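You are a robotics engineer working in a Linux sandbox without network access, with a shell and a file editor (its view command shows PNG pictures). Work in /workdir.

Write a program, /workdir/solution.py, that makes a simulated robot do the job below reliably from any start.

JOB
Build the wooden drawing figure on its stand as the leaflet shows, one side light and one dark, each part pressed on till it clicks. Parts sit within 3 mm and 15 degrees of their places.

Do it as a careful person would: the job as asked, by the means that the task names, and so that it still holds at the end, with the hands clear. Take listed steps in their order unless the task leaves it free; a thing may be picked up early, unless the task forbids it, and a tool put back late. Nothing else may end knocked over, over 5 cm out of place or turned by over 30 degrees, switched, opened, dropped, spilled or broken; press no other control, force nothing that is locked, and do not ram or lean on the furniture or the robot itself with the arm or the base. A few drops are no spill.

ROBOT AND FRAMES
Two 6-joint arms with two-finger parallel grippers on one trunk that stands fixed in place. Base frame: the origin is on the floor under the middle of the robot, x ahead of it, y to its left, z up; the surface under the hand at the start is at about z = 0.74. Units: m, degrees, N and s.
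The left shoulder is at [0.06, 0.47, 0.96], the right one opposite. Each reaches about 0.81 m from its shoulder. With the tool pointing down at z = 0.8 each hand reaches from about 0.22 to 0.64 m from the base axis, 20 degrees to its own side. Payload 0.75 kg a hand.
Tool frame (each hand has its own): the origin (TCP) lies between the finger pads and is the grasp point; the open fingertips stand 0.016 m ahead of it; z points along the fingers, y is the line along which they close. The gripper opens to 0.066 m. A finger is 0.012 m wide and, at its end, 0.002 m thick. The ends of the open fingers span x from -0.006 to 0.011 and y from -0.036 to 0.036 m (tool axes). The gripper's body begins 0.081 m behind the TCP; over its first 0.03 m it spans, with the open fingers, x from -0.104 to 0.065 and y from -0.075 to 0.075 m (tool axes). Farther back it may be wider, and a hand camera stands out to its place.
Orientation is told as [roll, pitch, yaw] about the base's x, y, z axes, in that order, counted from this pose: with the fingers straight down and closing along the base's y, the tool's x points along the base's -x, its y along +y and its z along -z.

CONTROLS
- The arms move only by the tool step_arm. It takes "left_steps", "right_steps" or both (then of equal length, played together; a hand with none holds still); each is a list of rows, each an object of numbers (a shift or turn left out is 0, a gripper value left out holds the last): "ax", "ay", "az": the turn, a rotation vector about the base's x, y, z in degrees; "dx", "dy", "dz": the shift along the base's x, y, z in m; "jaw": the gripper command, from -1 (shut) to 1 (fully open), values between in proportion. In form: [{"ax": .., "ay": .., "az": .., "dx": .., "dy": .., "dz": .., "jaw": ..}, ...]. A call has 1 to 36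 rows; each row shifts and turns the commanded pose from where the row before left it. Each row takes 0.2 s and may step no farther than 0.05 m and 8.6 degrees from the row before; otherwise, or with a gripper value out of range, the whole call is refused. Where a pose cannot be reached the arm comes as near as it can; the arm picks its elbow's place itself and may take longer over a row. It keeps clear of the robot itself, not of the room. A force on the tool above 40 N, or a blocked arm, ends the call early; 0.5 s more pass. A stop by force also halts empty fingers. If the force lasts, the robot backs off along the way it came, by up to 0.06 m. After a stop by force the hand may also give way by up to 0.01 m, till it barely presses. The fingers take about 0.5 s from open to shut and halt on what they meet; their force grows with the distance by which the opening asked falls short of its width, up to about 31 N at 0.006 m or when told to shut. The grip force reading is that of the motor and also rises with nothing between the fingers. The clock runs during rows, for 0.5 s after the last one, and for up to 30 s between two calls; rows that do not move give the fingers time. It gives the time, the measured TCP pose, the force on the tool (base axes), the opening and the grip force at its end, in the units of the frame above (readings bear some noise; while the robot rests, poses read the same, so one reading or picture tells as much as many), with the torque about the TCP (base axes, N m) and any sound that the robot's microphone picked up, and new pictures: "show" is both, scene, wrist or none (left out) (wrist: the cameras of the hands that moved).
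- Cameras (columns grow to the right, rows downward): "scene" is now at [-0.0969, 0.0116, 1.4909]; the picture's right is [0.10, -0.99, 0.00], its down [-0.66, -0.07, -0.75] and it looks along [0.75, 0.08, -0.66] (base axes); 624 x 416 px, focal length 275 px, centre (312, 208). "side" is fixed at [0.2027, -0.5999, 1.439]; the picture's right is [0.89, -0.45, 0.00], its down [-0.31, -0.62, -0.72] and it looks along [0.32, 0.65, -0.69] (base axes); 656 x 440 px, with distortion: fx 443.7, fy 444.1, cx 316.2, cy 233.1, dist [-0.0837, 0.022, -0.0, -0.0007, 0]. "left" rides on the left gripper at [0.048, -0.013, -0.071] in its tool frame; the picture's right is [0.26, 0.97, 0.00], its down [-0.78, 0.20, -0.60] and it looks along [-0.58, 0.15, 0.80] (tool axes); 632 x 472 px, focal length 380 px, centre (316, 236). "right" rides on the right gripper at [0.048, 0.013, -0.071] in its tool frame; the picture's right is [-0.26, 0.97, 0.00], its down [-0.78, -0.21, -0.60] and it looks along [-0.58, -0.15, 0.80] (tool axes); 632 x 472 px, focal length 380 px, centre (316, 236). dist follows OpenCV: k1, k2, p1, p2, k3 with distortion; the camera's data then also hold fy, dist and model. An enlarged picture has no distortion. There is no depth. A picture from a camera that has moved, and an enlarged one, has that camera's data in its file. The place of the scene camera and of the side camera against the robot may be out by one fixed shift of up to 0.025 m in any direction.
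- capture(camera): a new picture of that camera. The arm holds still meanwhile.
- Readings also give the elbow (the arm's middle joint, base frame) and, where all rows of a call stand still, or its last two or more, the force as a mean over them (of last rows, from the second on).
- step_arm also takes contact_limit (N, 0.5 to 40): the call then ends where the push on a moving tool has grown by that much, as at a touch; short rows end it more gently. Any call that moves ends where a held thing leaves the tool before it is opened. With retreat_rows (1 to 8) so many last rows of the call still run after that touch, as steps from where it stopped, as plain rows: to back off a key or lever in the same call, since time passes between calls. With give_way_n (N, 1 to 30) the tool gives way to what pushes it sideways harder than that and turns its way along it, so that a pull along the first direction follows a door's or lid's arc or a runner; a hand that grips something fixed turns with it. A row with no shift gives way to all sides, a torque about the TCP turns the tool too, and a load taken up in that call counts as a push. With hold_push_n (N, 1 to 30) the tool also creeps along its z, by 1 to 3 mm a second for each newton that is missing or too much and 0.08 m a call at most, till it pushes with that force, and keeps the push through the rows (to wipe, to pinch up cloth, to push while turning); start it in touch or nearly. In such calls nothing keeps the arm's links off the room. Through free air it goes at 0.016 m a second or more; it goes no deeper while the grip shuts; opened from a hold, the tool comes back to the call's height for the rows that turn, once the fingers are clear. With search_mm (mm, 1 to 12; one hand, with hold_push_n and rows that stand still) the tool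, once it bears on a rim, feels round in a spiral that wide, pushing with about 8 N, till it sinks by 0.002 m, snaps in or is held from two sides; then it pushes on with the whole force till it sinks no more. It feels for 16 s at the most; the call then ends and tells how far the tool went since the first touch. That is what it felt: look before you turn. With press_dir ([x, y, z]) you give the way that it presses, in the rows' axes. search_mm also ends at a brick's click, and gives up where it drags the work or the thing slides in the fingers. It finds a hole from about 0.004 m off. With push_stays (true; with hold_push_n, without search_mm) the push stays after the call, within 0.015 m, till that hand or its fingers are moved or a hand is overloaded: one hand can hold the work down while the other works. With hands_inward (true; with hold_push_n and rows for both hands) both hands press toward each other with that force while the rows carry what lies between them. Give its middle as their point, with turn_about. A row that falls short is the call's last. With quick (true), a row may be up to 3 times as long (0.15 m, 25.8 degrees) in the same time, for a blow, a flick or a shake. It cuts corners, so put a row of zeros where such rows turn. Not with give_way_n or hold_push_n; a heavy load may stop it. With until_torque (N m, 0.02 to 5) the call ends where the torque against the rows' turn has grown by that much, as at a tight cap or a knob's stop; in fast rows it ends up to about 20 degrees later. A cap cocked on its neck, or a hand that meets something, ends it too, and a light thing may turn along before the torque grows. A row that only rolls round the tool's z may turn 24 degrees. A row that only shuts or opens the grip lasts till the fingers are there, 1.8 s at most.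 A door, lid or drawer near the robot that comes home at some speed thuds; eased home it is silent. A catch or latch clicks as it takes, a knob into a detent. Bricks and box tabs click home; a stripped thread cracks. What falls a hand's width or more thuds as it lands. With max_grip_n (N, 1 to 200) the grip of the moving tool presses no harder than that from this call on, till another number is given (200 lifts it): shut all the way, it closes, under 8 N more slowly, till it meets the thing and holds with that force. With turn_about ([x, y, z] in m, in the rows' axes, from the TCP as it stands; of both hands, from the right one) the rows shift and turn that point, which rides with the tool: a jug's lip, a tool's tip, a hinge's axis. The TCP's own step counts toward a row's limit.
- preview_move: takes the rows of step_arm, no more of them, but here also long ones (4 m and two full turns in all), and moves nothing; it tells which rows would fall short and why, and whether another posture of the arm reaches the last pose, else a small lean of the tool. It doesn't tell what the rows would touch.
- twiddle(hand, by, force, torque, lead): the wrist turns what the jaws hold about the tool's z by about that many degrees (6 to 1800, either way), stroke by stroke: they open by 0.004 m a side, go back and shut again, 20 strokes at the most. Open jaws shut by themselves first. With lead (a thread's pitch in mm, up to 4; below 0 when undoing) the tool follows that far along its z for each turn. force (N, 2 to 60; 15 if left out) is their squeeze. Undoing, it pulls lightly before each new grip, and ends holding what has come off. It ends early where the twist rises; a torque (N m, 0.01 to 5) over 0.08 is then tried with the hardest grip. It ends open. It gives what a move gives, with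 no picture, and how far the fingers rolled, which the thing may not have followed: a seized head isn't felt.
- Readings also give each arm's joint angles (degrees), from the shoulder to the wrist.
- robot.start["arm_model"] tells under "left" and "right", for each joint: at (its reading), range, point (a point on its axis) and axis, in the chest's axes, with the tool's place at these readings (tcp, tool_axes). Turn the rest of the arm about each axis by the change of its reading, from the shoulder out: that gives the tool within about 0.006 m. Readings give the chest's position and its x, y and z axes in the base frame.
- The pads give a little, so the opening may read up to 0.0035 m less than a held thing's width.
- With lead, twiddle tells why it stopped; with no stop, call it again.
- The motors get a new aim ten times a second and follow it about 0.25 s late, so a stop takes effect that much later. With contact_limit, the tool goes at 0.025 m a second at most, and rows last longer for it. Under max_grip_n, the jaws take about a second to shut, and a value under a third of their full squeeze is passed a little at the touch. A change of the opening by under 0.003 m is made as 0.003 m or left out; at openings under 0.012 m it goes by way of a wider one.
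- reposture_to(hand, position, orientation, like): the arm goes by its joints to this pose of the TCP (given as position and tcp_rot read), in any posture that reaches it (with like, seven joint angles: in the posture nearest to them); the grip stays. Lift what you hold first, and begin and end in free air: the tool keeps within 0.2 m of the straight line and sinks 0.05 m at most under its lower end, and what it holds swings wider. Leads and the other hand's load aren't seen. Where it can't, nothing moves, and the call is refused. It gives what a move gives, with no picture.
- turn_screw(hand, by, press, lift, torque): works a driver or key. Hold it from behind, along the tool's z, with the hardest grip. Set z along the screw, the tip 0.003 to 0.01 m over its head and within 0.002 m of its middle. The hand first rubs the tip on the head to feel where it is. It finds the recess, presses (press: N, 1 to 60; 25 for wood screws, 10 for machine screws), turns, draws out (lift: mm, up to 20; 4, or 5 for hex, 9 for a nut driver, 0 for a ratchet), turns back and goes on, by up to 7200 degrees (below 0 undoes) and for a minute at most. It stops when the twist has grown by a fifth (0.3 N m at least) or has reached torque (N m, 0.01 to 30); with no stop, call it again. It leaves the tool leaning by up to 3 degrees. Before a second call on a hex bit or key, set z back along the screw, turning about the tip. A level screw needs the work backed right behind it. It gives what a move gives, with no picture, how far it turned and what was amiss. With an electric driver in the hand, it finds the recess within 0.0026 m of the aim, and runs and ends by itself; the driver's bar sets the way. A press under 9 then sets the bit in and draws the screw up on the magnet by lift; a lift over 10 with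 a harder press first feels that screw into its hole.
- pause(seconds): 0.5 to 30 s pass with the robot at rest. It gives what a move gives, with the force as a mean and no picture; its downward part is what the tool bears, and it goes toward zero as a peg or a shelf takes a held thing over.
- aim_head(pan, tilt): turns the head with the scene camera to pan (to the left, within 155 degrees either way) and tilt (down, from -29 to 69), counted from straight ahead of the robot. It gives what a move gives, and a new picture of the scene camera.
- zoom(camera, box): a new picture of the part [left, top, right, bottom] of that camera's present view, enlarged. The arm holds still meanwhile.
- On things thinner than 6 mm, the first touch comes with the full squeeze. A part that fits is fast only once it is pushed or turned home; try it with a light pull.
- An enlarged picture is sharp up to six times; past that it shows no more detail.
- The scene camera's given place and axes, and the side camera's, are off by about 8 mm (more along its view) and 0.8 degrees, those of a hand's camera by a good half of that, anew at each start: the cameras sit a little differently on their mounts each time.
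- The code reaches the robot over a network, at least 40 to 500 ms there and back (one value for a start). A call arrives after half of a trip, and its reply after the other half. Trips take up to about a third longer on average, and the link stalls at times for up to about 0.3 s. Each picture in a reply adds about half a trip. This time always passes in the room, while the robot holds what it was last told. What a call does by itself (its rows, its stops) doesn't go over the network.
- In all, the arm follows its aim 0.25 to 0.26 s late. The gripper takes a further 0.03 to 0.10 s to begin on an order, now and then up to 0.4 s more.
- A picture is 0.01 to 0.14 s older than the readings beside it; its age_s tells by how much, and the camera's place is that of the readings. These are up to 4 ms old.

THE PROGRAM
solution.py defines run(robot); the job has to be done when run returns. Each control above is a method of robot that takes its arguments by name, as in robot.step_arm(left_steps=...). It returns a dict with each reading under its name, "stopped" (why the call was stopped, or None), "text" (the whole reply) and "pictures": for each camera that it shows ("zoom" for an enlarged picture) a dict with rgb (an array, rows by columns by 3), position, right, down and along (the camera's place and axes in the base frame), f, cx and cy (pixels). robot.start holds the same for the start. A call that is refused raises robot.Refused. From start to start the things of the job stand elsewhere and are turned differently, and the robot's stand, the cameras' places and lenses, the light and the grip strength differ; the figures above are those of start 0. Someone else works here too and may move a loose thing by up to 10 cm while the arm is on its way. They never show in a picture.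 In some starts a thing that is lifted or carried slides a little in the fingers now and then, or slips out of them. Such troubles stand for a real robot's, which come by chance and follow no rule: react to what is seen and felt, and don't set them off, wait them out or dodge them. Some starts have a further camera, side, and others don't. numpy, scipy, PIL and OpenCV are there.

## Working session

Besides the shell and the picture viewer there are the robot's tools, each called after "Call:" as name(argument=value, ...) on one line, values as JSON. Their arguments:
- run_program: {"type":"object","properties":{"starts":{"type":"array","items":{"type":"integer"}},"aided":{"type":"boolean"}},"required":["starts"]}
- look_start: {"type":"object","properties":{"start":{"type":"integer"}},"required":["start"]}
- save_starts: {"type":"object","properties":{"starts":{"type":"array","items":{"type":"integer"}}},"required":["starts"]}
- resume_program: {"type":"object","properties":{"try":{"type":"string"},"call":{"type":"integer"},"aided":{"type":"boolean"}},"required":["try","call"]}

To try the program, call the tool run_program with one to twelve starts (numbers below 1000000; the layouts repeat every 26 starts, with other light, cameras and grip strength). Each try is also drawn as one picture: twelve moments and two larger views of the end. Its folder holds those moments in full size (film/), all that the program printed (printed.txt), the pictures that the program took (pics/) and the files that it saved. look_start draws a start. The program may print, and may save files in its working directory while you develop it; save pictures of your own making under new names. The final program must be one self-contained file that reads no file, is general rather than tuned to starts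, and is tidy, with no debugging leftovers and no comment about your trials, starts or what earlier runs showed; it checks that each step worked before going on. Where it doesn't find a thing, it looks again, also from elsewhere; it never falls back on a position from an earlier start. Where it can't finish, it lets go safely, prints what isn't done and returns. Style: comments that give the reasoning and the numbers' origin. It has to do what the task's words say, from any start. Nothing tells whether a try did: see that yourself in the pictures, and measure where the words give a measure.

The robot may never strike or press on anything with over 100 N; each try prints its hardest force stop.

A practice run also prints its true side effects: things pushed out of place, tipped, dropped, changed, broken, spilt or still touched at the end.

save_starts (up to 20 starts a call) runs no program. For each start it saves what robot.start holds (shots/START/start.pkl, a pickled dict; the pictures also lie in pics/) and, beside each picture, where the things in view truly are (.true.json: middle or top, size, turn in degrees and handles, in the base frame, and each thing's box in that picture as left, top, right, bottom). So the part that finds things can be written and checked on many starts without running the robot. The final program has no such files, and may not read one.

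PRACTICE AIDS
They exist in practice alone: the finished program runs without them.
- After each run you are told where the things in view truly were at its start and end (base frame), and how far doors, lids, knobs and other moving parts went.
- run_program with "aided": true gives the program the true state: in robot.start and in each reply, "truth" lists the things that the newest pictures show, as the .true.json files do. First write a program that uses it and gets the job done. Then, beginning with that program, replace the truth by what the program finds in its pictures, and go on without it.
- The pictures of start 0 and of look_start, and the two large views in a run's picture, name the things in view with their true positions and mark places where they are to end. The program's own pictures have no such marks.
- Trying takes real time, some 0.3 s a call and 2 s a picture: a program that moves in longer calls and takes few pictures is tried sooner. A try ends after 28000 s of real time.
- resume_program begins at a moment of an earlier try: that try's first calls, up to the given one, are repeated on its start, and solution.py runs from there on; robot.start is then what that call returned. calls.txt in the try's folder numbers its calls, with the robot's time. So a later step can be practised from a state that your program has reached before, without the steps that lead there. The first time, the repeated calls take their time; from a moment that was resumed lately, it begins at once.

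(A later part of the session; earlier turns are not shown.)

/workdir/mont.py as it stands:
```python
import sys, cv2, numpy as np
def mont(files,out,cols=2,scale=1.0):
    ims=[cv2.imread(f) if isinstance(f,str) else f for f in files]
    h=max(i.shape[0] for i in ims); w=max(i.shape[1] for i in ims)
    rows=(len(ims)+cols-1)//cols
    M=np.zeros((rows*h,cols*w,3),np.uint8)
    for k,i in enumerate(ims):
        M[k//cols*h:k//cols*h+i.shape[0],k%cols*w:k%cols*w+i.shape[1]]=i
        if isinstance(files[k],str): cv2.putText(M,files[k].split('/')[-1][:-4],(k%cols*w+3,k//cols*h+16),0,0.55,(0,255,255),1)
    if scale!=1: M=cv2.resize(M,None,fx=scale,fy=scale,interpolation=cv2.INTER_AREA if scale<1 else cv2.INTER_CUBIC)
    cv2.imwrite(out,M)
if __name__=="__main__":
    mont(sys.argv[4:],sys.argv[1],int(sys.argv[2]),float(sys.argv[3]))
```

```bash
cd /workdir; cat src/i_work.py src/z_debug.py
```

```text
# ---------------------------------------------------------------------------
# Handling the parts
# ---------------------------------------------------------------------------

class Worker(Foreman):
    """Takes parts, puts them down and presses them on."""

    def inspect(self, arm, thing, reach):
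        """Looks at a thing from a hand, and seeks it nearby if it doesn't lie as was thought. Tells whether it does."""
        view, hand, _ = self.look(arm, reach)
        if thing.score < 0.6:
            self.take_stock(TopView([view], [hand]))
        if self.things.get(thing.name) is thing and thing.score < 0.45:
            del self.things[thing.name]
        return self.things.get(thing.name) is thing

    def take(self, name, step):
        """Takes a part as planned. Gives False, with the hand empty, if it doesn't lie as was thought."""
        arm, thing = step.arm, self.things[name]
        thing.T, opening = step.start, opening_for(step.width, twist_on(thing, *step.twist))

        def goal():
            return self.obstacles(thing).backed_off(twisted(thing.T @ step.grip, twist_on(thing, *step.twist)), opening)[0]

        def close_in():
            for up, back in ((0, 0.03), (6 * MM, 6 * MM)):
                arm.reach(hover(goal(), up, back))
                self.look(arm, 0)
                if thing.score < 0.35:
                    return False
            for _ in range(3):
                arm.reach(hover(goal(), -0.5 * MM), pace=0.25)
                miss = (arm.where() - goal())[:3, 3]
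                if np.linalg.norm(miss) < 2.5 * MM and miss[2] < 0.8 * MM:
                    break
            log("miss", miss / MM, rotvec(inv(goal()) @ arm.where()) / DEG, "tips", self.obstacles().tips(arm.where(), arm.opening) / MM, "lean", lean(thing) / DEG)
            # Farther off than the arm scatters, a finger has landed on something.
            return np.linalg.norm(miss) < 4.5 * MM

        def squeeze(force, under, over):
            """Tells whether the fingers halt within these bounds of the part's width. A rough grip may turn the part."""
            arm.shut(force)
            log("closed", force, arm.opening / MM, step.width / MM)
            # The chest's flanks slip by 2 mm before they hold.
            least = 0 if step.rough else step.width - under - 2 * MM * (step.touchy and name == "chest")
            if max(least, EMPTY) < arm.opening < step.width + over:
                return True
            arm.jaws(max(opening, min(arm.opening + 9 * MM, STROKE)))
            return False

        planned = goal()
        self.spent[name].append((arm.name, planned))
        self.park(self.other(arm))
        arm.jaws(opening)
        self.go(arm, lookout(planned))
        if not self.inspect(arm, thing, 0.025) or np.any(np.greater(gap(planned, goal()), (0.012, 12 * DEG))):
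            return False
        # Squeezed hard, a part that isn't held squarely shoots off; so the grip is tried gently first,
        # and doubtful grips are only as firm as the part's weight asks for. The pads give by up to 3.5 mm.
        heavy = name in ("hips", "chest")
        force = (14 if heavy else 8) if step.rough else (16 if step.final else 12) if step.touchy else 200
        if not (close_in() and squeeze(5, 2.6 * MM, np.inf) and squeeze(force, 4 * MM, 4.5 * MM)):
            arm.reach(hover(arm.where(), 3 * MM, 0.02), lookout(planned))
            self.inspect(arm, thing, 0.01)
            return False
        # The pads centre the part and square it by about half; along their faces it stays as it lay.
        slip = inv(arm.where() @ PINCH) @ thing.T @ step.grip @ PINCH
        arm.grip = PINCH @ shift(*slip[:3, 3] * (1, 0, 1)) @ turn(rotvec(slip) * (0.5, 1, 0.5)) @ inv(step.grip @ PINCH)
        arm.load, arm.source = self.things.pop(name), arm.where()
        # The stand weighs 0.6 kg; the parts are too light to matter.
        arm.weight = 5.9 if name == "stand" else 0.0
        arm.reach(hover(arm.source, 0.02), hover(arm.source, 0.05))
        self.look_in_hand(arm)
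        return True

    def look_in_hand(self, arm, known=False):
        """Finds how the load sits between the fingers. Gives the hand's view, the hand and the load.

        One view tells some turns poorly, so a pose that is known is kept while it fits.
        """
        view, hand = self.hand_view(arm)
        if arm.opening < EMPTY:
            raise Setback(f"the {arm.load.name} has left the fingers")
        pads, tried = hand.T @ PINCH, []
        for doubt, pitch, slide in [(0.1, 0, 0)] * known + list(itertools.product([1], (0, 15, -15), (0, 7, -7))):
            part = Thing(arm.load.name, pads @ shift(slide * MM) @ ry(pitch * DEG) @ inv(pads) @ hand.T @ arm.grip)
            slack = Slack([part], pads, doubt * np.array([3, 1.5, 3]), doubt * np.array([5, 10, 4]))
            fit([view], [part], [slack], (5, 4, 3, 2, 1, 1) if doubt == 1 else (1.5, 1), [hand, *self.figure])
            tried.append(part)
            if part.score > (0.55 if doubt == 1 else 0.42):
                break
        part = max(tried, key=lambda part: part.score + 0.15 * (part is tried[0]))
        change = inv(pads) @ part.T @ inv(hand.T @ arm.grip) @ pads
        if part.score > 0.42:
            arm.grip = inv(hand.T) @ part.T
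        part.T = hand.T @ arm.grip
        log("held", view, [part], [hand], change[:3, 3] / MM, rotvec(change) / DEG, arm.opening / MM, len(tried))
        return view, hand, part

    def let_go(self, arm, T):
        """Opens the hand a little, leaving its load at T."""
        thing, arm.load, arm.weight = arm.load, None, 0.0
        thing.T, self.things[thing.name] = T, thing
        # The arm stops pushing as the fingers open, but its command stays; that is taken back in one row.
        arm.jaws(min(arm.opening + 9 * MM, STROKE))
        arm.drive([arm.q + arm.lag(arm.q, 0)], 1.2)
        return thing

    def withdraw(self, arm):
        arm.reach(arm.where() @ shift(0, 0, -0.025), lookout(arm.where()))

    def put(self, arm, place, planned):
        """Puts a hand's load down at a place. If it has turned in the fingers, the planned tool pose is kept to as needed."""
        obstacles, middle = self.obstacles(arm), apply(place, arm.load.middle)
        for share in (1, 0.7, 0.4, 0):
            T = blend(planned, place @ inv(arm.grip), share)
            T = shift(*middle - apply(T @ arm.grip, arm.load.middle)) @ T
            points = apply(T @ arm.grip, arm.load.points)
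            T = hover(T, -min((points[:, 2] - self.board.floor(points)).min(), obstacles.tips(T, arm.opening)))
            if np.isfinite(strain(arm, np.array([T, lookout(T)])).sum() + obstacles.reaching(arm, T, arm.opening + 9 * MM)):
                break
        self.travel(arm, hover(T, 0.04))
        self.look(arm, 0.02)
        arm.reach(hover(T, 0.012))
        self.look(arm, 0)
        # If the arm has stayed well short already, the load has met something.
        if (arm.where() - T)[2, 3] < 0.012 + 9 * MM:
            arm.nudge(ORIGIN, T[:3, 3], -1.5 * MM, (1.5, 0))
        log("put down", share, (arm.where() - T)[:3, 3] / MM, arm.force)
        if arm.weight:
            arm.weight = 0.0
            arm.nudge(ORIGIN, T[:3, 3], -1.5 * MM, (9, 0))
        thing = self.let_go(arm, arm.where() @ arm.grip)
        thing.T = turn(lean(thing), thing.centre) @ thing.T
        self.board.bear(thing, thing.centre + UP)
        self.withdraw(arm)
        self.inspect(arm, thing, 0.01)

    def seat(self, name):
        """A part's place on the pins that bear it, turned as the stand is."""
        places = [(self.things[below].T @ inv(seat_of(below)) @ seat_of(name))[:3, 3] for below in bearers_of(name)]
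        return pose(self.site[:3, :3], np.mean(places, axis=0))

    def post_watcher(self, arm, point):
        """Brings a hand to where it sees a joint from the front and its own side, nearly level. Tells whether it can."""
        options = list(itertools.product((0.24, 0.30), (25, 40, 55), (12, 22, 34)))
        ways = [far * np.array([-np.sin(a * DEG) * np.cos(e * DEG), arm.side * np.cos(a * DEG) * np.cos(e * DEG), np.sin(e * DEG)])
                for far, a, e in options]
        costs = [((a - 35) / 20) ** 2 + ((e - 12) / 15) ** 2 + 5 * far for far, a, e in options]
        T = self.obstacles(arm).vantage(arm, point, ways, costs)
        if T is None:
            return False
        self.go(arm, T)
        return bool(self.look(arm, 0.04)[2])

    def hand_zoom(self, arm, point, width):
        """An enlarged picture of what lies around a point in a hand's view."""
        view = arm.lens
        view.T = arm.where() @ arm.camera
        pixel, depth = view.project(point)
        size = view.size * min(width * view.f / depth / view.size[0], 1)
        corner = np.clip(pixel - size / 2, 0, view.size - size)
        return self.hand_view(arm, self.link("zoom", camera=arm.name, box=np.r_[corner, corner + size].tolist())["pictures"]["zoom"])[0]

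    def sight(self, arm, watcher, reach=0.0):
        """Measures the held part against its seat, from all sides that can see the joint.

        Gives the part's pose in the seat's frame. With a reach, the hand may be off by that much.
        """
        own, hand, part = self.look_in_hand(arm, known=True)
        before = {thing: thing.T for thing in self.figure}
        body = Thing("body", hand.T, HAND_BODY)
        rig, seat = [own, hand, body, part], self.seat(part.name)[:3, 3]
        point = (seat + part.centre) / 2 if reach else seat + 0.012 * UP
        views = [self.scene_zoom(point)] + ([self.hand_zoom(watcher, point, 0.16 + 4 * reach)] if watcher else [])
        bearers = [self.things[below] for below in bearers_of(part.name) if below != "stand"]
        slacks = [Slack([view], shift(*point), *sigmas) for view, sigmas in zip(views, ((2, 0.3), (4, 1.5)))]
        slacks.append(self.figure_slack(2, 1.5))
        if reach:
            for view, slack in zip(views, slacks):
                slack.move(np.r_[-search([view], self.figure, rig[1:], 0.012), 0, 0, 0])
            fit(views, self.figure, slacks, (3, 2, 1.5), rig[1:])
            change = shift(*search(views, [part], [hand, body, *self.figure], reach))
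            for member in rig:
                member.T = change @ member.T
        slacks += [Slack([below], below.T, 0.3, (0.1, 0.1, 0.1 if kind_of(below.name) in ROUND else 1)) for below in bearers]
        slacks += [Slack(rig, shift(*part.T[:3, 3]), 5, 2.5), Slack([part], hand.T @ PINCH, (1.5, 0.7, 1.5), (2, 4, 2))]
        fit(views + [own], self.figure + [part], slacks, (4, 3, 2, 1.5, 1, 0.7) if reach else (2.5, 1.5, 1, 0.7), [hand, body])
        for view in views + [own]:
            log("", view, self.figure + [part], [hand, body])
        if min(part.score, mean_score(self.figure)) < (0.38 if reach else 0.45):
            for thing, T in before.items():
                thing.T = T
            if reach:
                raise Setback(f"the {part.name} and its seat don't show where they should")
            return self.sight(arm, watcher, 0.012)
        arm.seen_at(hand.T)
        arm.grip = inv(hand.T) @ part.T
        if watcher:
            watcher.seen_at(views[1].T @ inv(watcher.camera))
        miss = inv(self.seat(part.name)) @ part.T
        miss = miss @ max(symmetries(part.name), key=lambda way: np.trace(miss @ way))
        log("sight", miss[:3, 3] / MM, rotvec(miss) / DEG, "inhand", slacks[-1].used[:3] / MM, slacks[-1].used[3:] / DEG,
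            "off", arm.off / MM, rotvec(arm.askew) / DEG, "site", self.site[:3, 3] / MM, rotvec(self.site) / DEG)
        return miss

    def seated(self, arm, height=0.0):
        """The tool's pose that holds its load squarely, that high over its seat, with the least turn."""
        name = arm.load.name
        poses = self.seat(name) @ shift(0, 0, height) @ symmetries(name) @ inv(arm.grip)
        return max(poses, key=lambda T: np.trace(T[:3, :3] @ arm.where()[:3, :3].T))

    def line_up(self, arm, watcher, top):
        """Brings a load to 5 mm over the pin's top, so that the shoulder alone can lower it on.

        Every correction scatters anew, so each round asks for less. The pin's rounded end makes up for the rest.
        """
        name = arm.load.name
        # A degree of yaw moves the hips' holes by 0.3 mm and the shoulders' pins by 0.65.
        limits = np.array([2, 2, 1.2 if name in ("hips", "chest") else 90 if kind_of(name) in ROUND else 4]) * DEG
        for lenience in (1, 1.25, 1.6, 2, 2.5):
            askew = (np.abs(rotvec(self.sight(arm, watcher))) > lenience * limits).any()
            at, mouth = arm.grip[:3, 3], self.seat(name)[:3, 3] + (top - 0.5 * MM) * UP
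            before = apply(arm.where(), at)
            if askew:
                arm.reach(self.seated(arm, top + 7 * MM), pace=0.25)
            elif arm.nudge(at, mouth, 5 * MM, (0.65, 3)):
                return
            settled = arm.settle(at, mouth, 5 * MM, (0.45, 2.5))
            moved = np.linalg.norm((apply(arm.where(), at) - before)[:2])
            log("settled", settled, askew, moved / MM)
            # Over a small correction the readings can be trusted without another look.
            if settled and not askew and moved < 1.2 * MM * lenience:
                return

    def insert(self, arm, watcher):
        """Lowers a load onto its pin."""
        name, owed = arm.load.name, self.unlatched()
        # The rod meets the hips 2 mm before the pins do.
        top = (PIN + 2 * (name == "hips")) * MM
        for _ in range(4):
            arm.reach(self.seated(arm, top + 0.01), pace=0.25)
            arm.settle(arm.grip[:3, 3], self.seat(name)[:3, 3] + top * UP, 6 * MM, (1, 3))
            self.line_up(arm, watcher, top)
            seat = self.seat(name)[:3, 3]
            arm.nudge(arm.grip[:3, 3], seat + (top - 0.5 * MM) * UP, -3 * MM, (9, 0))
            log("dip", (inv(self.seat(name)) @ arm.where() @ arm.grip)[:3, 3] / MM, arm.force)
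            arm.nudge(arm.grip[:3, 3], seat, 0, (0.8, 0))
            log("down", (inv(self.seat(name)) @ arm.where() @ arm.grip)[:3, 3] / MM, arm.force)
            # On the pin's rounded end the part may stick by friction; a light push frees it.
            if (arm.where() @ arm.grip)[2, 3] > seat[2] + 3.5 * MM:
                self.push(arm, [3])
            if self.unlatched() < owed:
                return
            miss = self.sight(arm, watcher)
            # Part way down it may jam if it is tilted. On the hole's rim it stays higher, and aside.
            if 3.5 * MM < miss[2, 3] < 6.2 * MM and angle(miss[:3, 2], UP) > 2 * DEG:
                arm.reach(self.seated(arm), pace=0.25)
            if miss[2, 3] < 6.2 * MM or miss[2, 3] < 7 * MM and np.linalg.norm(miss[:2, 3]) < 1.2 * MM:
                return
            arm.reach(hover(arm.where(), 0.01), pace=0.25)
        raise Setback(f"the {name} doesn't find its pin")

    def mount(self, arm, grip):
        """Brings a hand's load onto its pin and presses it home. Grip is the hold that was planned."""
        name = arm.load.name
        self.follow_figure()
        T = self.seat(name) @ symmetries(name) @ inv(arm.grip)
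        index = best_seat(arm, T, seat_costs(arm, name, T, 0), arm.opening, self.obstacles(), 7 * MM)[1]
        if index is None:
            raise Setback(f"the {name} sits too far askew in the fingers")
        self.travel(arm, entry(T[index]))
        self.look(arm, 0.03)
        watcher = self.other(arm)
        if not self.post_watcher(watcher, self.seat(name)[:3, 3] + 0.015 * UP):
            watcher = None
        self.sight(arm, watcher, 0.024)
        arm.reach(self.seated(arm, 0.028))
        owed = self.unlatched()
        self.insert(arm, watcher)
        arm.shut()
        for again in range(3):
            self.press(arm)
            if self.unlatched() >= owed and (again == 2 or self.sight(arm, watcher)[2, 3] > 5 * MM):
                raise Setback(f"the {name} doesn't click")
            part = self.release(arm)
            arm.reach(arm.where() @ shift(0, 0, -0.025))
            if self.unlatched() <= (owed if again else 0) or again == 2:
                break
            # It hasn't snapped, or something has popped. A fresh grip leaves it straight on its pin.
            T = max(part.T @ symmetries(name) @ grip, key=lambda T: np.trace(T @ inv(arm.where())))
            arm.reach(hover(T, 1.5 * MM, 0.02))
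            arm.reach(hover(T, 1.5 * MM), pace=0.25)
            arm.shut(5)
            arm.shut()
            arm.load = self.things.pop(self.built.pop())
            arm.grip = max(inv(arm.where()) @ hover(part.T, 1 * MM) @ symmetries(name), key=lambda T: np.trace(T @ grip))
            self.sight(arm, watcher, 0.008)
        arm.reach(lookout(arm.where(), 0.05))
        log("BUILT", name, self.unlatched(), rotvec(inv(self.site) @ self.things[name].T) / DEG)

    def release(self, arm):
        """Lets go of a part on its pin. It sets itself straight there, but keeps its yaw."""
        name = arm.load.name
        yaw = rotvec(max(inv(self.seat(name)) @ arm.where() @ arm.grip @ symmetries(name), key=np.trace))[2]
        T = self.seat(name) @ rz(0 if kind_of(name) in ROUND else yaw)
        self.built.append(name)
        return self.let_go(arm, T)

    def unlatched(self):
        """How many of the figure's joints aren't home, going by the sounds."""
        return len(self.built) - 1 - self.link.snaps

    def push(self, arm, forces):
        """Pushes a load straight down with one force after the other, till no joint is left to snap."""
        down, at = np.array([0, 1, 0, 0, 0, 0]), arm.grip[:3, 3]
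        q = arm.q.copy()
        q[1] += (self.seat(arm.load.name)[2, 3] - apply(arm.where(), at)[2]) / arm.slopes(q, at)[2, 1]
        for force in forces:
            if self.unlatched() < 0:
                break
            arm.drive([q + arm.lag(q, down) + force * arm.thrust(q, at)])
            log("push", force, (inv(self.seat(arm.load.name)) @ arm.where() @ arm.grip)[:3, 3] / MM, arm.force, arm.opening / MM)

    def press(self, arm):
        """Pushes a load down till it snaps; that takes 5 to 8 N. Ends with a light push."""
        self.push(arm, (3, 6, 9, 12, 15))
        arm.drive([arm.q + arm.lag(arm.q, 0) + 3 * arm.thrust(arm.q, arm.grip[:3, 3])])
        log("eased", (inv(self.seat(arm.load.name)) @ arm.where() @ arm.grip)[:3, 3] / MM, arm.force)

    def advance(self):
        """Does the next carry."""
        if self.built == ["stand"] and np.any(np.greater(gap(self.site, self.chosen_site), (0.03, 20 * DEG))):
            self.built.clear()
        self.lost &= set(self.missing)
        if self.lost != set(self.missing):
            self.survey()
        name = self.to_do[0]
        if name not in self.things:
            self.seek([name])
        if name not in self.things:
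            raise Setback(f"the {name} is not to be seen")
        if name == "stand":
            self.chosen_site = self.choose_site()
            if self.chosen_site is self.things[name].T:
                self.built.append(name)
                return
        # The stand's rod is in the way of far parts, and the figure is from the shins on.
        other, step = self.hemmed_in() if name in ("stand", "light shin") else (None, None)
        if other is None:
            other, step = self.next_step(name)
        log("STEP", other, step.arm.name, step.cost, step.final, step.rough, step.twist, step.touchy, (step.goal @ step.grip)[:3, 2] * 10, (step.goal @ step.grip)[:3, 0] * 10)
        if not self.take(other, step):
            return
        if step.final and other != "stand":
            self.mount(step.arm, step.grip)
        else:
            self.put(step.arm, step.goal, step.goal @ step.grip)
            self.spent[other].clear()
            self.moved[other] += 1
            if other == "stand":
                self.survey()

    def put_aside(self, arm):
        """Puts a load down on a free spot, the way up that it was taken."""
        obstacles, taken, lay = self.obstacles(arm), arm.source, arm.source @ arm.grip
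        spots = [(self.site[:3, 3], 0)] if arm.weight else obstacles.free_spots(arm.load, [self.site[:3, 3]])
        middle = apply(lay, arm.load.middle)
        options = [(shift(*(spot - middle) * (1, 1, 0)) @ turn((0, 0, yaw * DEG), middle), cost)
                   for spot, cost in spots for yaw in range(-90, 91, 15)] + [(np.eye(4), 20)]
        changes, costs = map(np.array, zip(*options))
        T = changes @ taken
        index = cheapest(costs + strain(arm, T) + strain(arm, lookout(T)),
                         lambda index: obstacles.reaching(arm, hover(T[index], 0.005), arm.opening + 9 * MM))[1]
        change = changes[index or -1]
        self.put(arm, change @ lay, change @ taken)

    def back_off(self, arm):
        """Gets a hand into free air after a setback."""
        arm.step([{}])
        if arm.load and arm.opening < EMPTY:
            arm.load, arm.weight = None, 0.0
        if arm.load and self.built and self.unlatched() < 0:
            self.release(arm)
        T = arm.where()
        if self.obstacles().finger_room(T, arm.opening) < 0.04 or T[2, 3] < FLOOR + 0.05:
            if not arm.load:
                arm.jaws(min(arm.opening + 9 * MM, STROKE))
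            # A load may be on a pin, so it goes straight up first.
            arm.reach(hover(T, 0.014 if arm.load else 0.002), hover(T, 0.02, 0.05))
        if arm.adrift:
            arm.anchor(arm.q + arm.lag(arm.q, 0))

    def rest(self):
        """Gets both hands empty and home."""
        for arm in self.arms:
            self.back_off(arm)
        for arm in self.arms:
            if arm.load:
                self.put_aside(arm)
        for arm in self.arms:
            self.park(arm)

    def build(self):
        """Works through the leaflet, and gives up on a part only after many tries."""
        tries, upset = collections.Counter(), False
        while self.to_do and tries[self.to_do[0]] < 45:
            name = self.to_do[0]
            tries[name] += 1
            try:
                if upset:
                    self.rest()
                    self.survey()
                    upset = False
                else:
                    self.advance()
                if not self.to_do:
                    self.rest()
                    self.check_figure()
            except Setback as setback:
                print(f"Setback at the {name}: {setback}.")
                log("SETBACK", setback)
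                tries[name] += 2
                upset = True


def run(robot):
    worker = Worker(robot)
    try:
        worker.begin()
        worker.build()
    except Setback as setback:
        print(f"Can't begin: {setback}.")
    for _ in range(3):
        try:
            worker.rest()
            break
        except Setback as setback:
            print(f"Setback while clearing the hands: {setback}.")
    if worker.to_do:
        print("Not done:", ", ".join(worker.to_do))
    elif worker.unlatched() > 0:
        print(f"All parts are on their pins, but {worker.unlatched()} of them weren't heard to click.")
    else:
        print("The figure is built; every part was heard to click.")
import pickle, time, sys, re
np.set_printoptions(precision=2, suppress=True, linewidth=200)
_N = [0]; _T0 = time.time(); _CALLS = [0]; _TRUTH = {}; _LOG = open('log.txt', 'w'); _RAW = open('raw.txt', 'w')
def _draw(v, things, screens=()):
    im = np.clip(v.rgb[:, :, ::-1], 0, 255).astype(np.uint8).copy()
    o = Outline(v, things, screens)
    if len(o.places):
        d, s = o.find(.0008)
        for p, a, b, sc in zip(o.pixels, d, s, o.scale):
            cv2.circle(im, tuple(np.round(p * 8).astype(int)), 7, (255, 255, 0) if b > .3 and abs(a) < max(.0005, 1 / sc) else (255, 0, 255), -1, cv2.LINE_AA, 3)
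    return im
def _short(n): return ''.join(w[:2] for w in n.split()) if 'fore' not in n else n[:2] + 'fa'
def log(*words):
    out = []; words = list(words)
    while words:
        w = words.pop(0)
        if isinstance(w, View):
            things, screens = words.pop(0), words.pop(0); _N[0] += 1
            im = _draw(w, things, screens); cv2.putText(im, '%d' % _N[0], (5, 30), 0, 1, (0, 255, 255), 2)
            cv2.imwrite('d%03d.jpg' % _N[0], im)
            pickle.dump((_CALLS[0], w.T, [(t.name, t.T) for t in things], [(t.name, t.T) for t in screens]), open('d%03d.pkl' % _N[0], 'wb'))
            out.append('d%03d' % _N[0] + ' ' + ' '.join('%s:%.2f' % (_short(t.name), t.score) for t in things if t.seen > 10))
        elif isinstance(w, (float, np.floating)): out.append('%.2f' % w)
        elif isinstance(w, np.ndarray): out.append('[' + ' '.join('%.1f' % x for x in w.ravel()) + ']')
        else: out.append(str(w))
    print('c%d %ds %dp' % (_CALLS[0], time.time() - _T0, time.process_time()), *out, file=_LOG, flush=True)
class Spy:
    def __init__(s, robot): s._r = robot; s.start = robot.start; s.Refused = robot.Refused
    def __getattr__(s, n):
        def f(**k):
            r = getattr(s._r, n)(**k); _CALLS[0] += 1
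            for t in r.get('truth', []): _TRUTH[t['name']] = t
            print('#%d' % _CALLS[0], n, {a: ('%d rows' % len(b), np.round(np.sum([[w.get(x, 0) for x in ('dx', 'dy', 'dz')] for w in b], 0), 4).tolist(), b[-1].get('jaw')) if a.endswith('steps') else b for a, b in k.items()}, '\n' + r['text'], file=_RAW, flush=True)
            extra = [l for l in r['text'].split('\n') if not re.match(r'((left|right) joints allow a turn about the tool.s z of|time_s|(left|right)_(position|tcp_rot|force|mean force|moment|mean moment|finger_gap|grasp_force|joint angles|elbow)|chest (position|axes)|head pan, tilt):', l)]
            if n in ('step_arm', 'reposture_to') and (r['stopped'] or extra): log('reply', n, r['stopped'], extra)
            return r
        return f
import ctypes, glob, os
cv2.setNumThreads(1)
for _f in glob.glob(os.path.dirname(np.__file__) + '/../*.libs/*openblas*'):
    for _n in ('scipy_openblas_set_num_threads64_', 'scipy_openblas_set_num_threads'):
        try: getattr(ctypes.CDLL(_f), _n)(1)
        except Exception: pass
class _P(pickle.Pickler):
    def persistent_id(s, o):
        if isinstance(o, type) and globals().get(o.__name__) is o: return ('cls', o.__name__)
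        if isinstance(o, Spy): return ('robot', 0)
        if isinstance(o, list) and o and isinstance(o[0], Piece):
            for n, p in SHAPES.items():
                if p is o: return ('shape', n)
def dump(c):
    with open('state%04d.pkl' % _CALLS[0], 'wb') as f: _P(f).dump(c)
def restore(path, robot):
    class U(pickle.Unpickler):
        def persistent_load(s, p): return globals()[p[1]] if p[0] == 'cls' else SHAPES[p[1]] if p[0] == 'shape' else robot
    return U(open(path, 'rb')).load()
```

```bash
cd /workdir; ls runs | tail -8; cat lg.py; cat dev.py; grep -n "STEP\|SETBACK\|BUILT\|reply\|stock" runs/034_start37/log.txt | cut -c1-220
```

```text
032_start35
032_start37
033_start1
033_start7
034_start0
034_start28
034_start35
034_start37
import sys,re
run,a,b=sys.argv[1],int(sys.argv[2]),int(sys.argv[3]); pat=sys.argv[4] if len(sys.argv)>4 else None
for l in open(f'runs/{run}/log.txt'):
    w=l.rstrip().split(' '); n=int(w[0][1:]); t=' '.join(w[3:])
    if not a<=n<=b or re.match(r"reply \w+ None \['stops so far[^']*'\]$",t): continue
    if pat=='m':
        if re.match(r' d\d|held|look|settled|tips|miss|closed|stock|figure|put down',t): continue
        t=re.sub(r'inhand.*','',t); t=t.replace("reply step_arm None ",'')
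    elif pat and not re.search(pat,t): continue
    print(n,t[:210])
import glob,json,pickle,os,sys,time
for _f in sorted(glob.glob('/workdir/src/[a-y]_*.py')): exec(compile(open(_f).read(),_f,'exec'))
from mont import mont
np.set_printoptions(precision=2,suppress=True,linewidth=200)
def load(f):
    p=json.load(open(f[:-4]+'.json')); p['rgb']=cv2.imread(f)[:,:,::-1].copy(); return p
def draw(v,things,screens=(),gain=1,k=1):
    im=cv2.resize(np.clip(v.rgb[:,:,::-1]*gain,0,255).astype(np.uint8),None,fx=k,fy=k)
    o=Outline(v,things,screens)
    if len(o.places):
        d,s=o.find(.0008)
        for p,a,b,sc in zip(o.pixels,d,s,o.scale): cv2.circle(im,tuple(np.round(((p+.5)*k-.5)*8).astype(int)),8,(255,255,0) if b>.3 and abs(a)<max(.0005,1/sc) else (255,0,255),-1,cv2.LINE_AA,3)
    return im
class Fake:
    def __init__(s,start): s.start=pickle.load(open(f'/workdir/shots/{start%26 if start%26<20 else 0}/start.pkl','rb'))
def cell(path):
    d=pickle.load(open(path,'rb')); s=int(path.split('start')[1].split('/')[0])
    c=Worker(Fake(s)); c.things={n:Thing(n,T) for n,T in d['things'].items()}; c.clutter=d['clutter']; c.built=d['built']; c.scene_fix=d['fix']
    c.board=Board(d['board'])
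    for a in c.arms:
        for k,v in d['arms'][a.name].items(): setattr(a,k,v)
        a.T=a.tool(a.q)
        if path.startswith("states"): a.note_pose(c.home(a)); a.aim=a.q
    return c

def state(run,call):
    s=int(run.split('start')[1])
    class U(pickle.Unpickler):
        def persistent_load(_,p): return globals()[p[1]] if p[0]=='cls' else SHAPES[p[1]] if p[0]=='shape' else Fake(s)
    return U(open('/workdir/runs/%s/state%04d.pkl'%(run,call),'rb')).load()

def logged(run,n):
    "the view, things and screens of debug picture n"
    calls,T,things,screens=pickle.load(open(f'/workdir/runs/{run}/d{n:03d}.pkl','rb'))
    im=cv2.imread(f'/workdir/runs/{run}/d{n:03d}.jpg'); best=None
    for f in glob.glob(f'/workdir/runs/{run}/pics/*.png'):
        k=int(os.path.basename(f).split('_')[0])
        if not calls-6<=k<=calls+60: continue
        o=cv2.imread(f)
        if o.shape!=im.shape: continue
        e=np.abs(cv2.GaussianBlur(o,(0,0),.8).astype(int)-im).mean()
        if best is None or e<best[0]: best=e,f
    v=View(load(best[1])); v.T=T
    return v,things,screens
3:c9 88s 39p stock doubtful [] head:1.79 chest:1.77 light thigh:1.76 dark shin:1.76 light shin:1.76 dark upper arm:1.73 hips:1.73 light upper arm:1.71 dark thigh:1.71 dark hand:1.70 light hand:1.69 dark foot:1.67 dark fo
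6:c9 99s 45p STEP chest right 28.49 False True [0.0 0.0] False [-6.7 3.6 -6.4] [4.8 -4.5 -7.5]
16:c27 161s 49p reply step_arm stopped in row 3 (right hand): the held thing left the tool; the commanded pose is now the measured one ['stopped in row 3 (right hand): the held thing left the tool; the commanded pose is 
17:c27 161s 49p SETBACK the right arm was stopped (stopped in row 3 (right hand): the held thing left the tool; the commanded pose is now the measured one)
18:c39 189s 59p stock doubtful ['light foot'] chest:1.70 stand:1.53 light foot:1.19 MISSING []
19:c39 193s 62p STEP hips left 23.04 False True [0.0 0.0] False [2.3 -6.7 -7.0] [-1.6 -7.4 6.5]
31:c60 252s 73p STEP dark foot left 22.04 False False [0.0 0.0] False [0.9 1.5 -9.8] [-4.9 -8.5 -1.7]
43:c83 324s 84p STEP stand left 0.94 True False [0.0 0.0] False [0.7 -2.5 -9.7] [2.5 -9.3 2.6]
45:c86 336s 86p STEP stand left 1.29 True False [0.0 0.0] False [2.2 -1.3 -9.7] [-8.4 4.8 -2.6]
57:c115 400s 96p stock doubtful ['dark thigh', 'light foot'] stand:1.73 dark thigh:1.71 light foot:1.26 MISSING []
58:c115 404s 99p SETBACK no hand can take the light foot
59:c123 423s 104p stock doubtful ['light foot'] stand:1.73 light foot:1.26 MISSING []
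60:c123 426s 107p SETBACK no hand can take the light foot
61:c131 443s 112p stock doubtful ['light foot'] stand:1.74 light foot:1.20 MISSING []
62:c131 447s 116p STEP light foot left 67.31 False True [0.0 0.0] False [-1.9 6.9 -6.9] [1.9 -6.7 -7.2]
64:c134 460s 117p stock doubtful [] MISSING []
65:c141 476s 121p stock doubtful [] stand:1.73 light foot:1.21 MISSING []
66:c141 481s 126p STEP light foot left 71.40 False True [0.0 0.0] False [-1.9 6.9 -6.9] [1.8 -6.7 -7.2]
68:c144 493s 126p stock doubtful [] MISSING []
69:c151 507s 130p stock doubtful [] stand:1.73 light foot:1.20 MISSING []
70:c151 510s 133p STEP light foot left 75.04 False True [0.0 0.0] False [-2.0 6.9 -6.9] [1.9 -6.7 -7.2]
72:c154 522s 134p stock doubtful [] MISSING []
73:c161 537s 138p stock doubtful [] stand:1.73 light foot:1.21 MISSING []
74:c161 541s 142p STEP light foot left 79.38 False True [0.0 0.0] False [-1.9 6.9 -6.9] [1.8 -6.7 -7.2]
76:c164 552s 143p stock doubtful [] MISSING []
77:c171 566s 146p stock doubtful [] stand:1.74 light foot:1.26 MISSING []
78:c171 569s 148p SETBACK no hand can take the light foot
79:c179 585s 152p stock doubtful ['light foot'] stand:1.73 light foot:1.28 MISSING []
80:c179 587s 154p SETBACK no hand can take the light foot
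```

```bash
cd /workdir; cat t1.py; cat sub.py; nproc; free -g
```

```text
from dev import *
for s in map(int,sys.argv[1:]):
  c=cell(f'states/start{s}/state.pkl'); c.built=[]; out=[]; t0=time.time(); n=0
  for name in ORDER:
    if name not in c.things: c.things[name]=Thing(name,shift(.4,.42 if 'light' in name else -.42+.05*len(c.things)%2*0,TABLE)@RESTS[name][0])
  def do(nm,st,tag=''):
    t=c.things[nm]; out.append('%s%s%s:%s%.0f%s'%(tag,''.join(w[:2] for w in nm.split()).replace('fo','fa' if 'arm' in nm else 'fo'),'~%g,%g'%tuple(st.twist) if st.twist.any() else '',st.arm.name[0],st.cost,'' if st.final else '>(%.2f,%.2f,%s%s)'%(*st.goal[:2,3],'u' if st.goal[2,2]>.9 else 'l','R%.0f'%(st.width*1000) if st.rough else '')))
    t.T=st.goal
    if not st.final: c.moved[nm]+=1
  for name in ORDER:
    if name=='stand':
        c.chosen_site=c.choose_site()
        if c.chosen_site is c.things['stand'].T: c.built.append(name); continue
    if name in('stand','light shin'):
        while (r:=c.hemmed_in())[0]: do(*r,'H')
    for k in range(8):
        try: nm,st=c.next_step(name)
        except Setback as e: out.append('FAIL '+str(e)); break
        do(nm,st)
        if st.final: break
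    else: out.append('LOOP')
    c.things[name].T=c.site@seat_of(name)
    c.built.append(name)
  print(s,'%.0fs'%(time.time()-t0),c.site[:2,3],len(out),' '.join(out),flush=True)
def sub(path, old, new, count=1):
    path='/workdir/src/'+path; s=open(path).read()
    assert old in s, (path, old[:70])
    open(path,'w').write(s.replace(old,new,count))
def between(path, a, b, new):
    path='/workdir/src/'+path; s=open(path).read()
    i=s.index(a); j=s.index(b,i) if b else len(s)
    open(path,'w').write(s[:i]+new+s[j:])
2
               total        used        free      shared  buff/cache   available
Mem:               3           0           3           0           0           3
Swap:              0           0           0
```

```bash
cd /workdir; python3 lg.py 034_start37 0 145 | cut -c1-200; ls runs/034_start37 | head -80 | tr '\n' ' '
```

```text
0 calibrated left 0.66 [0.8 0.1 -8.5]
1 calibrated right 0.66 [-3.4 3.0 3.9]
9 stock doubtful [] head:1.79 chest:1.77 light thigh:1.76 dark shin:1.76 light shin:1.76 dark upper arm:1.73 hips:1.73 light upper arm:1.71 dark thigh:1.71 dark hand:1.70 light hand:1.69 dark foot:1.6
9 look left d001 he:0.92 lith:0.82 lish:0.88 hi:0.93 liupar:0.83 liha:0.88 lifa:0.74 bo:0.93 [2.5 -9.9 0.6] [-1.7 -0.4 -1.8]
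9 look right d002 ch:0.91 dash:0.89 daupar:0.90 liupar:0.83 dath:0.89 daha:0.91 dafo:0.88 dafa:0.88 lifo:0.57 bo:0.95 [-2.1 -2.7 4.1] [-0.5 -2.7 0.8]
9 STEP chest right 28.49 False True [0.0 0.0] False [-6.7 3.6 -6.4] [4.8 -4.5 -7.5]
12 look right d003 ch:0.89 hi:0.25 lifo:0.05 [-8.3 10.2 2.7] [-2.5 -2.0 -0.4]
14 look right d004 ch:0.85 lifo:0.42 [-7.9 9.9 3.3] [-1.8 -1.9 -1.3]
16 look right d005 ch:0.89 lifo:0.36 [-8.5 10.0 3.8] [-1.7 -1.9 -2.0]
17 miss [-0.5 0.1 -0.7] [-0.2 0.1 0.2] tips 2.43 lean [7.9 -2.0 0.0]
18 closed 5 20.50 45.68
19 closed 14 14.50 45.68
21 held d006 ch:0.35 [-7.2 0.1 -1.9] [1.0 15.9 -1.3] 14.30 9
24 look right d007 daupar:0.00 [-8.2 10.0 3.3] [-2.0 -2.0 -1.3]
26 look right d008 daupar:0.00 [-8.2 10.0 3.3] [-2.0 -2.0 -1.3]
27 reply step_arm stopped in row 3 (right hand): the held thing left the tool; the commanded pose is now the measured one ['stopped in row 3 (right hand): the held thing left the tool; the commanded p
27 SETBACK the right arm was stopped (stopped in row 3 (right hand): the held thing left the tool; the commanded pose is now the measured one)
39 stock doubtful ['light foot'] chest:1.70 stand:1.53 light foot:1.19 MISSING []
39 STEP hips left 23.04 False True [0.0 0.0] False [2.3 -6.7 -7.0] [-1.6 -7.4 6.5]
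42 look left d009 he:0.87 hi:0.91 liha:0.82 bo:0.82 [5.5 -5.4 -1.9] [-1.0 -0.9 -1.8]
44 look left d010 hi:0.88 liha:0.76 bo:0.74 [4.8 -5.3 -2.4] [-1.2 -0.8 -1.6]
46 look left d011 hi:0.83 liha:0.85 bo:0.68 [4.7 -5.4 -2.4] [-1.2 -0.8 -1.4]
47 miss [-0.3 -0.5 0.2] [-0.1 0.3 -0.1] tips 0.78 lean [-5.3 -22.6 0.0]
48 closed 5 55.50 58.16
49 closed 14 55.00 58.16
51 held d012 hi:0.85 [-0.1 1.0 0.1] [2.0 4.0 -0.9] 55.00 1
53 look left d013 lith:0.86 lifa:0.88 bo:0.72 [2.3 -9.6 0.5] [-1.5 -0.1 -1.5]
55 look left d014 lith:0.89 lish:0.78 [2.1 -9.3 0.5] [-1.3 0.0 -1.2]
56 put down 1 [2.2 -0.6 0.7] [-10.1 1.1 11.2]
60 look left d015 he:0.91 lith:0.84 lish:0.85 lifa:0.89 hi:0.89 bo:0.81 [4.2 -7.0 -0.1] [-1.6 1.0 -2.2]
60 STEP dark foot left 22.04 False False [0.0 0.0] False [0.9 1.5 -9.8] [-4.9 -8.5 -1.7]
63 look left d016 dash:0.84 daupar:0.82 dath:0.88 daha:0.85 dafo:0.87 dafa:0.77 ch:0.74 [-0.1 -0.5 1.4] [-1.6 1.7 -1.7]
65 look left d017 dash:0.68 daupar:0.78 dath:0.81 daha:0.82 dafo:0.83 dafa:0.76 ch:0.72 [-0.7 -0.1 -0.5] [-1.5 1.6 -1.6]
67 look left d018 dash:0.57 daupar:0.77 dath:0.80 daha:0.83 dafo:0.78 dafa:0.73 ch:0.70 [-0.4 0.2 -0.9] [-1.5 1.7 -1.7]
70 miss [1.5 -0.6 1.5] [-0.3 -0.2 0.0] tips 2.18 lean [0.0 -0.0 0.0]
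71 closed 5 43.20 42.88
72 closed 200 42.50 42.88
74 held d019 dafo:0.82 [0.7 0.7 -0.6] [1.8 0.5 1.3] 42.50 1
76 look left d020 lith:0.92 lish:0.82 lifa:0.90 hi:0.94 [5.7 -5.2 0.4] [-0.0 -1.0 -1.9]
78 look left d021 lith:0.92 lifa:0.86 hi:0.72 [5.6 -5.2 -0.2] [0.0 -1.2 -1.9]
79 put down 1 [-0.8 0.3 -0.1] [-8.9 5.1 5.8]
83 look left d022 lith:0.89 liupar:0.79 lifa:0.78 hi:0.86 dafo:0.87 [6.9 -5.1 0.6] [-1.2 -0.8 -1.7]
83 STEP stand left 0.94 True False [0.0 0.0] False [0.7 -2.5 -9.7] [2.5 -9.3 2.6]
86 look left d023 lish:0.83 liupar:0.79 liha:0.88 st:0.67 dafo:0.89 bo:0.91 [1.4 -2.9 -0.7] [-1.7 -0.6 -2.1]
86 STEP stand left 1.29 True False [0.0 0.0] False [2.2 -1.3 -9.7] [-8.4 4.8 -2.6]
89 look left d024 dash:0.93 dafa:0.60 st:0.69 bo:0.87 [1.3 -1.9 -3.4] [0.2 2.0 -1.5]
91 look left d025 st:0.67 [1.4 -1.9 -3.7] [0.1 2.0 -1.5]
93 look left d026 st:0.70 [1.4 -1.9 -3.9] [0.1 2.0 -1.5]
94 miss [-0.4 0.3 -1.4] [-0.1 -0.0 -0.1] tips 114.25 lean [-1.2 7.2 0.0]
95 closed 5 5.00 4.48
96 closed 200 4.50 4.48
98 held d027 st:0.66 [1.1 -0.1 0.3] [0.1 -0.3 0.1] 4.50 1
100 look left d028 dash:0.88 dath:0.82 dafa:0.92 bo:0.67 [4.5 1.1 3.4] [-0.4 0.8 -1.4]
102 look left d029 dash:0.85 dafa:0.82 bo:0.73 [3.9 1.4 3.8] [-0.4 0.9 -1.3]
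103 put down 1 [1.2 -1.2 9.5] [-10.1 15.1 -0.8]
108 look left d030 dash:0.91 daupar:0.92 liupar:0.89 dath:0.76 liha:0.89 dafa:0.84 st:0.79 bo:0.86 [1.3 0.6 -4.2] [-0.9 -1.3 -1.1]
115 stock doubtful ['dark thigh', 'light foot'] stand:1.73 dark thigh:1.71 light foot:1.26 MISSING []
115 SETBACK no hand can take the light foot
123 stock doubtful ['light foot'] stand:1.73 light foot:1.26 MISSING []
123 SETBACK no hand can take the light foot
131 stock doubtful ['light foot'] stand:1.74 light foot:1.20 MISSING []
131 STEP light foot left 67.31 False True [0.0 0.0] False [-1.9 6.9 -6.9] [1.9 -6.7 -7.2]
134 look left d031 lifo:0.43 [3.6 -2.7 -0.0] [-0.7 0.0 -1.7]
134 stock doubtful [] MISSING []
141 stock doubtful [] stand:1.73 light foot:1.21 MISSING []
141 STEP light foot left 71.40 False True [0.0 0.0] False [-1.9 6.9 -6.9] [1.8 -6.7 -7.2]
144 look left d032 lifo:0.41 [3.6 -2.7 -0.0] [-0.7 0.0 -1.7]
144 stock doubtful [] MISSING []
calls.txt d001.jpg d001.pkl d002.jpg d002.pkl d003.jpg d003.pkl d004.jpg d004.pkl d005.jpg d005.pkl d006.jpg d006.pkl d007.jpg d007.pkl d008.jpg d008.pkl d009.jpg d009.pkl d010.jpg d010.pkl d011.jpg d011.pkl d012.jpg d012.pkl d013.jpg d013.pkl d014.jpg d014.pkl d015.jpg d015.pkl d016.jpg d016.pkl d017.jpg d017.pkl d018.jpg d018.pkl d019.jpg d019.pkl d020.jpg d020.pkl d021.jpg d021.pkl d022.jpg d022.pkl d023.jpg d023.pkl d024.jpg d024.pkl d025.jpg d025.pkl d026.jpg d026.pkl d027.jpg d027.pkl d028.jpg d028.pkl d029.jpg d029.pkl d030.jpg d030.pkl d031.jpg d031.pkl d032.jpg d032.pkl d033.jpg d033.pkl d034.jpg d034.pkl film film.png log.txt pics printed.txt raw.txt solution.py state0009.pkl state0039.pkl state0060.pkl state0083.pkl 
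```

Call:
look_start(start=37)

```text
time_s: 0.0
left_position: [0.389, 0.2471, 1.0176]
left_tcp_rot: [0.7, 1.0, -0.2]
left_force: [-0.1, -0.1, -0.1]
left_moment: [-0.01, 0.02, -0.03]
left_finger_gap: 0.066
left_grasp_force: 0.0
left_joint angles: [34.1, 8.5, 0.0, 87.4, 0.0, 85.3, 33.9]
left_elbow: [0.1459, 0.4121, 1.248]
right_position: [0.3479, -0.0522, 1.0204]
right_tcp_rot: [-1.1, 0.7, 0.4]
right_force: [-1.2, -0.3, -0.7]
right_moment: [-0.01, 0.03, 0.02]
right_finger_gap: 0.066
right_grasp_force: 0.0
right_joint angles: [55.4, 33.4, 0.0, 48.4, 0.0, 99.5, 55.0]
right_elbow: [0.182, -0.293, 1.178]
chest position: [-0.0001, 0.0, 0.96]
chest axes: [[1.0, 0.0, 0.0], [0.0, 1.0, 0.0], [0.0, 0.0, 1.0]]
head pan, tilt: [3.5, 57.9]
pictures: runs/035_start37/pics/000_scene.png, runs/035_start37/pics/000_right.png, runs/035_start37/pics/000_left.png, runs/035_start37/pics/000_side.png
```

```bash
cd /workdir; cd runs/034_start37; python3 ../../mont.py ../../v/a.png 3 0.8 d002.jpg d003.jpg d005.jpg d006.jpg d007.jpg d031.jpg; ls ../035_start37/pics
```

```text
000_left.json
000_left.png
000_right.json
000_right.png
000_scene.json
000_scene.png
000_side.json
000_side.png
```

View /workdir/v/a.png

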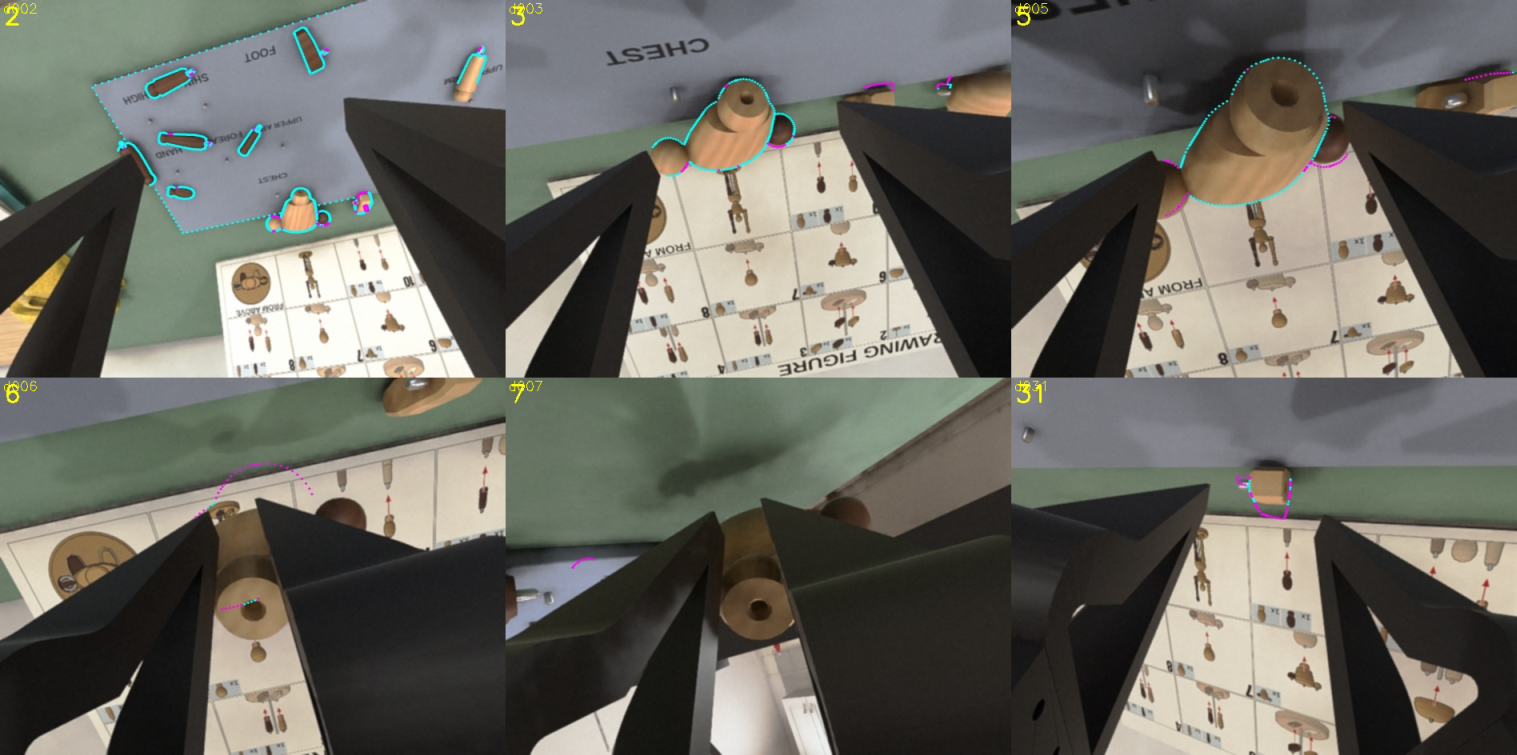

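View /workdir/runs/035_start37/pics/000_scene.png

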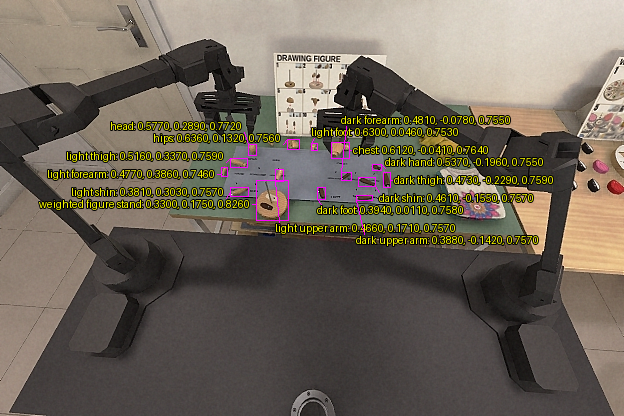

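```bash
cd /workdir; grep -n "SETBACK" runs/034_start0/log.txt | cut -c1-400 | head -3; grep -n "robot's body" runs/034_start0/raw.txt | head -2 | cut -c1-500; grep -h "reply" runs/03[1-4]*/log.txt | grep -v "stops so far[^']*'\]$" | sed 's/^c[0-9]* [0-9]*s [0-9]*p //' | sed 's/[0-9.]\+/N/g' | cut -c1-170 | sort | uniq -c | sort -rn | head -20
```

```text
79:c156 537s 89p SETBACK the right arm was stopped (out of reach)
96:c196 647s 96p SETBACK the right arm was stopped (out of reach)
113:c236 744s 105p SETBACK the right arm was stopped (out of reach)
2232:right hand out of reach, approached as far as the arm can: row 25 (row 25: the arm would meet the robot's body; short by 0.008 m and 1.0 degrees)
2804:right hand out of reach, approached as far as the arm can: row 25 (row 25: the arm would meet the robot's body; short by 0.01 m and 2.0 degrees)
     45 reply step_arm None ['heard: snap']
      6 reply step_arm stopped in row N (right hand): the force on the tool passed its limit at N N (the readings are from after the stop); the commanded pose is now the measured
      5 reply step_arm None ["right hand out of reach, approached as far as the arm can: row N (row N: the arm would meet the robot's body; short by N m and N degrees)"]
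      3 reply step_arm stopped in row N (left hand): the held thing left the tool; the commanded pose is now the measured one ['stopped in row N (left hand): the held thing left 
      2 reply step_arm None ['heard: pop']
      1 reply step_arm stopped in row N (right hand): the held thing left the tool; the commanded pose is now the measured one ['stops so far: N, the hardest at N N', 'stopped in
      1 reply step_arm stopped in row N (right hand): the held thing left the tool; the commanded pose is now the measured one ['stopped in row N (right hand): the held thing lef
      1 reply step_arm stopped in row N (left hand): the held thing left the tool; the commanded pose is now the measured one ['heard: thud', 'stopped in row N (left hand): the h
      1 reply step_arm None ['left hand out of reach, approached as far as the arm can: row N (row N: joint N at its end (N is at the shoulder); short by N m and N degrees)']
      1 reply step_arm None ['heard: thud, thud']
      1 reply step_arm None ['heard: thud']
```

```bash
cd /workdir; cp -r src src_ctx9
```

```text
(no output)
```

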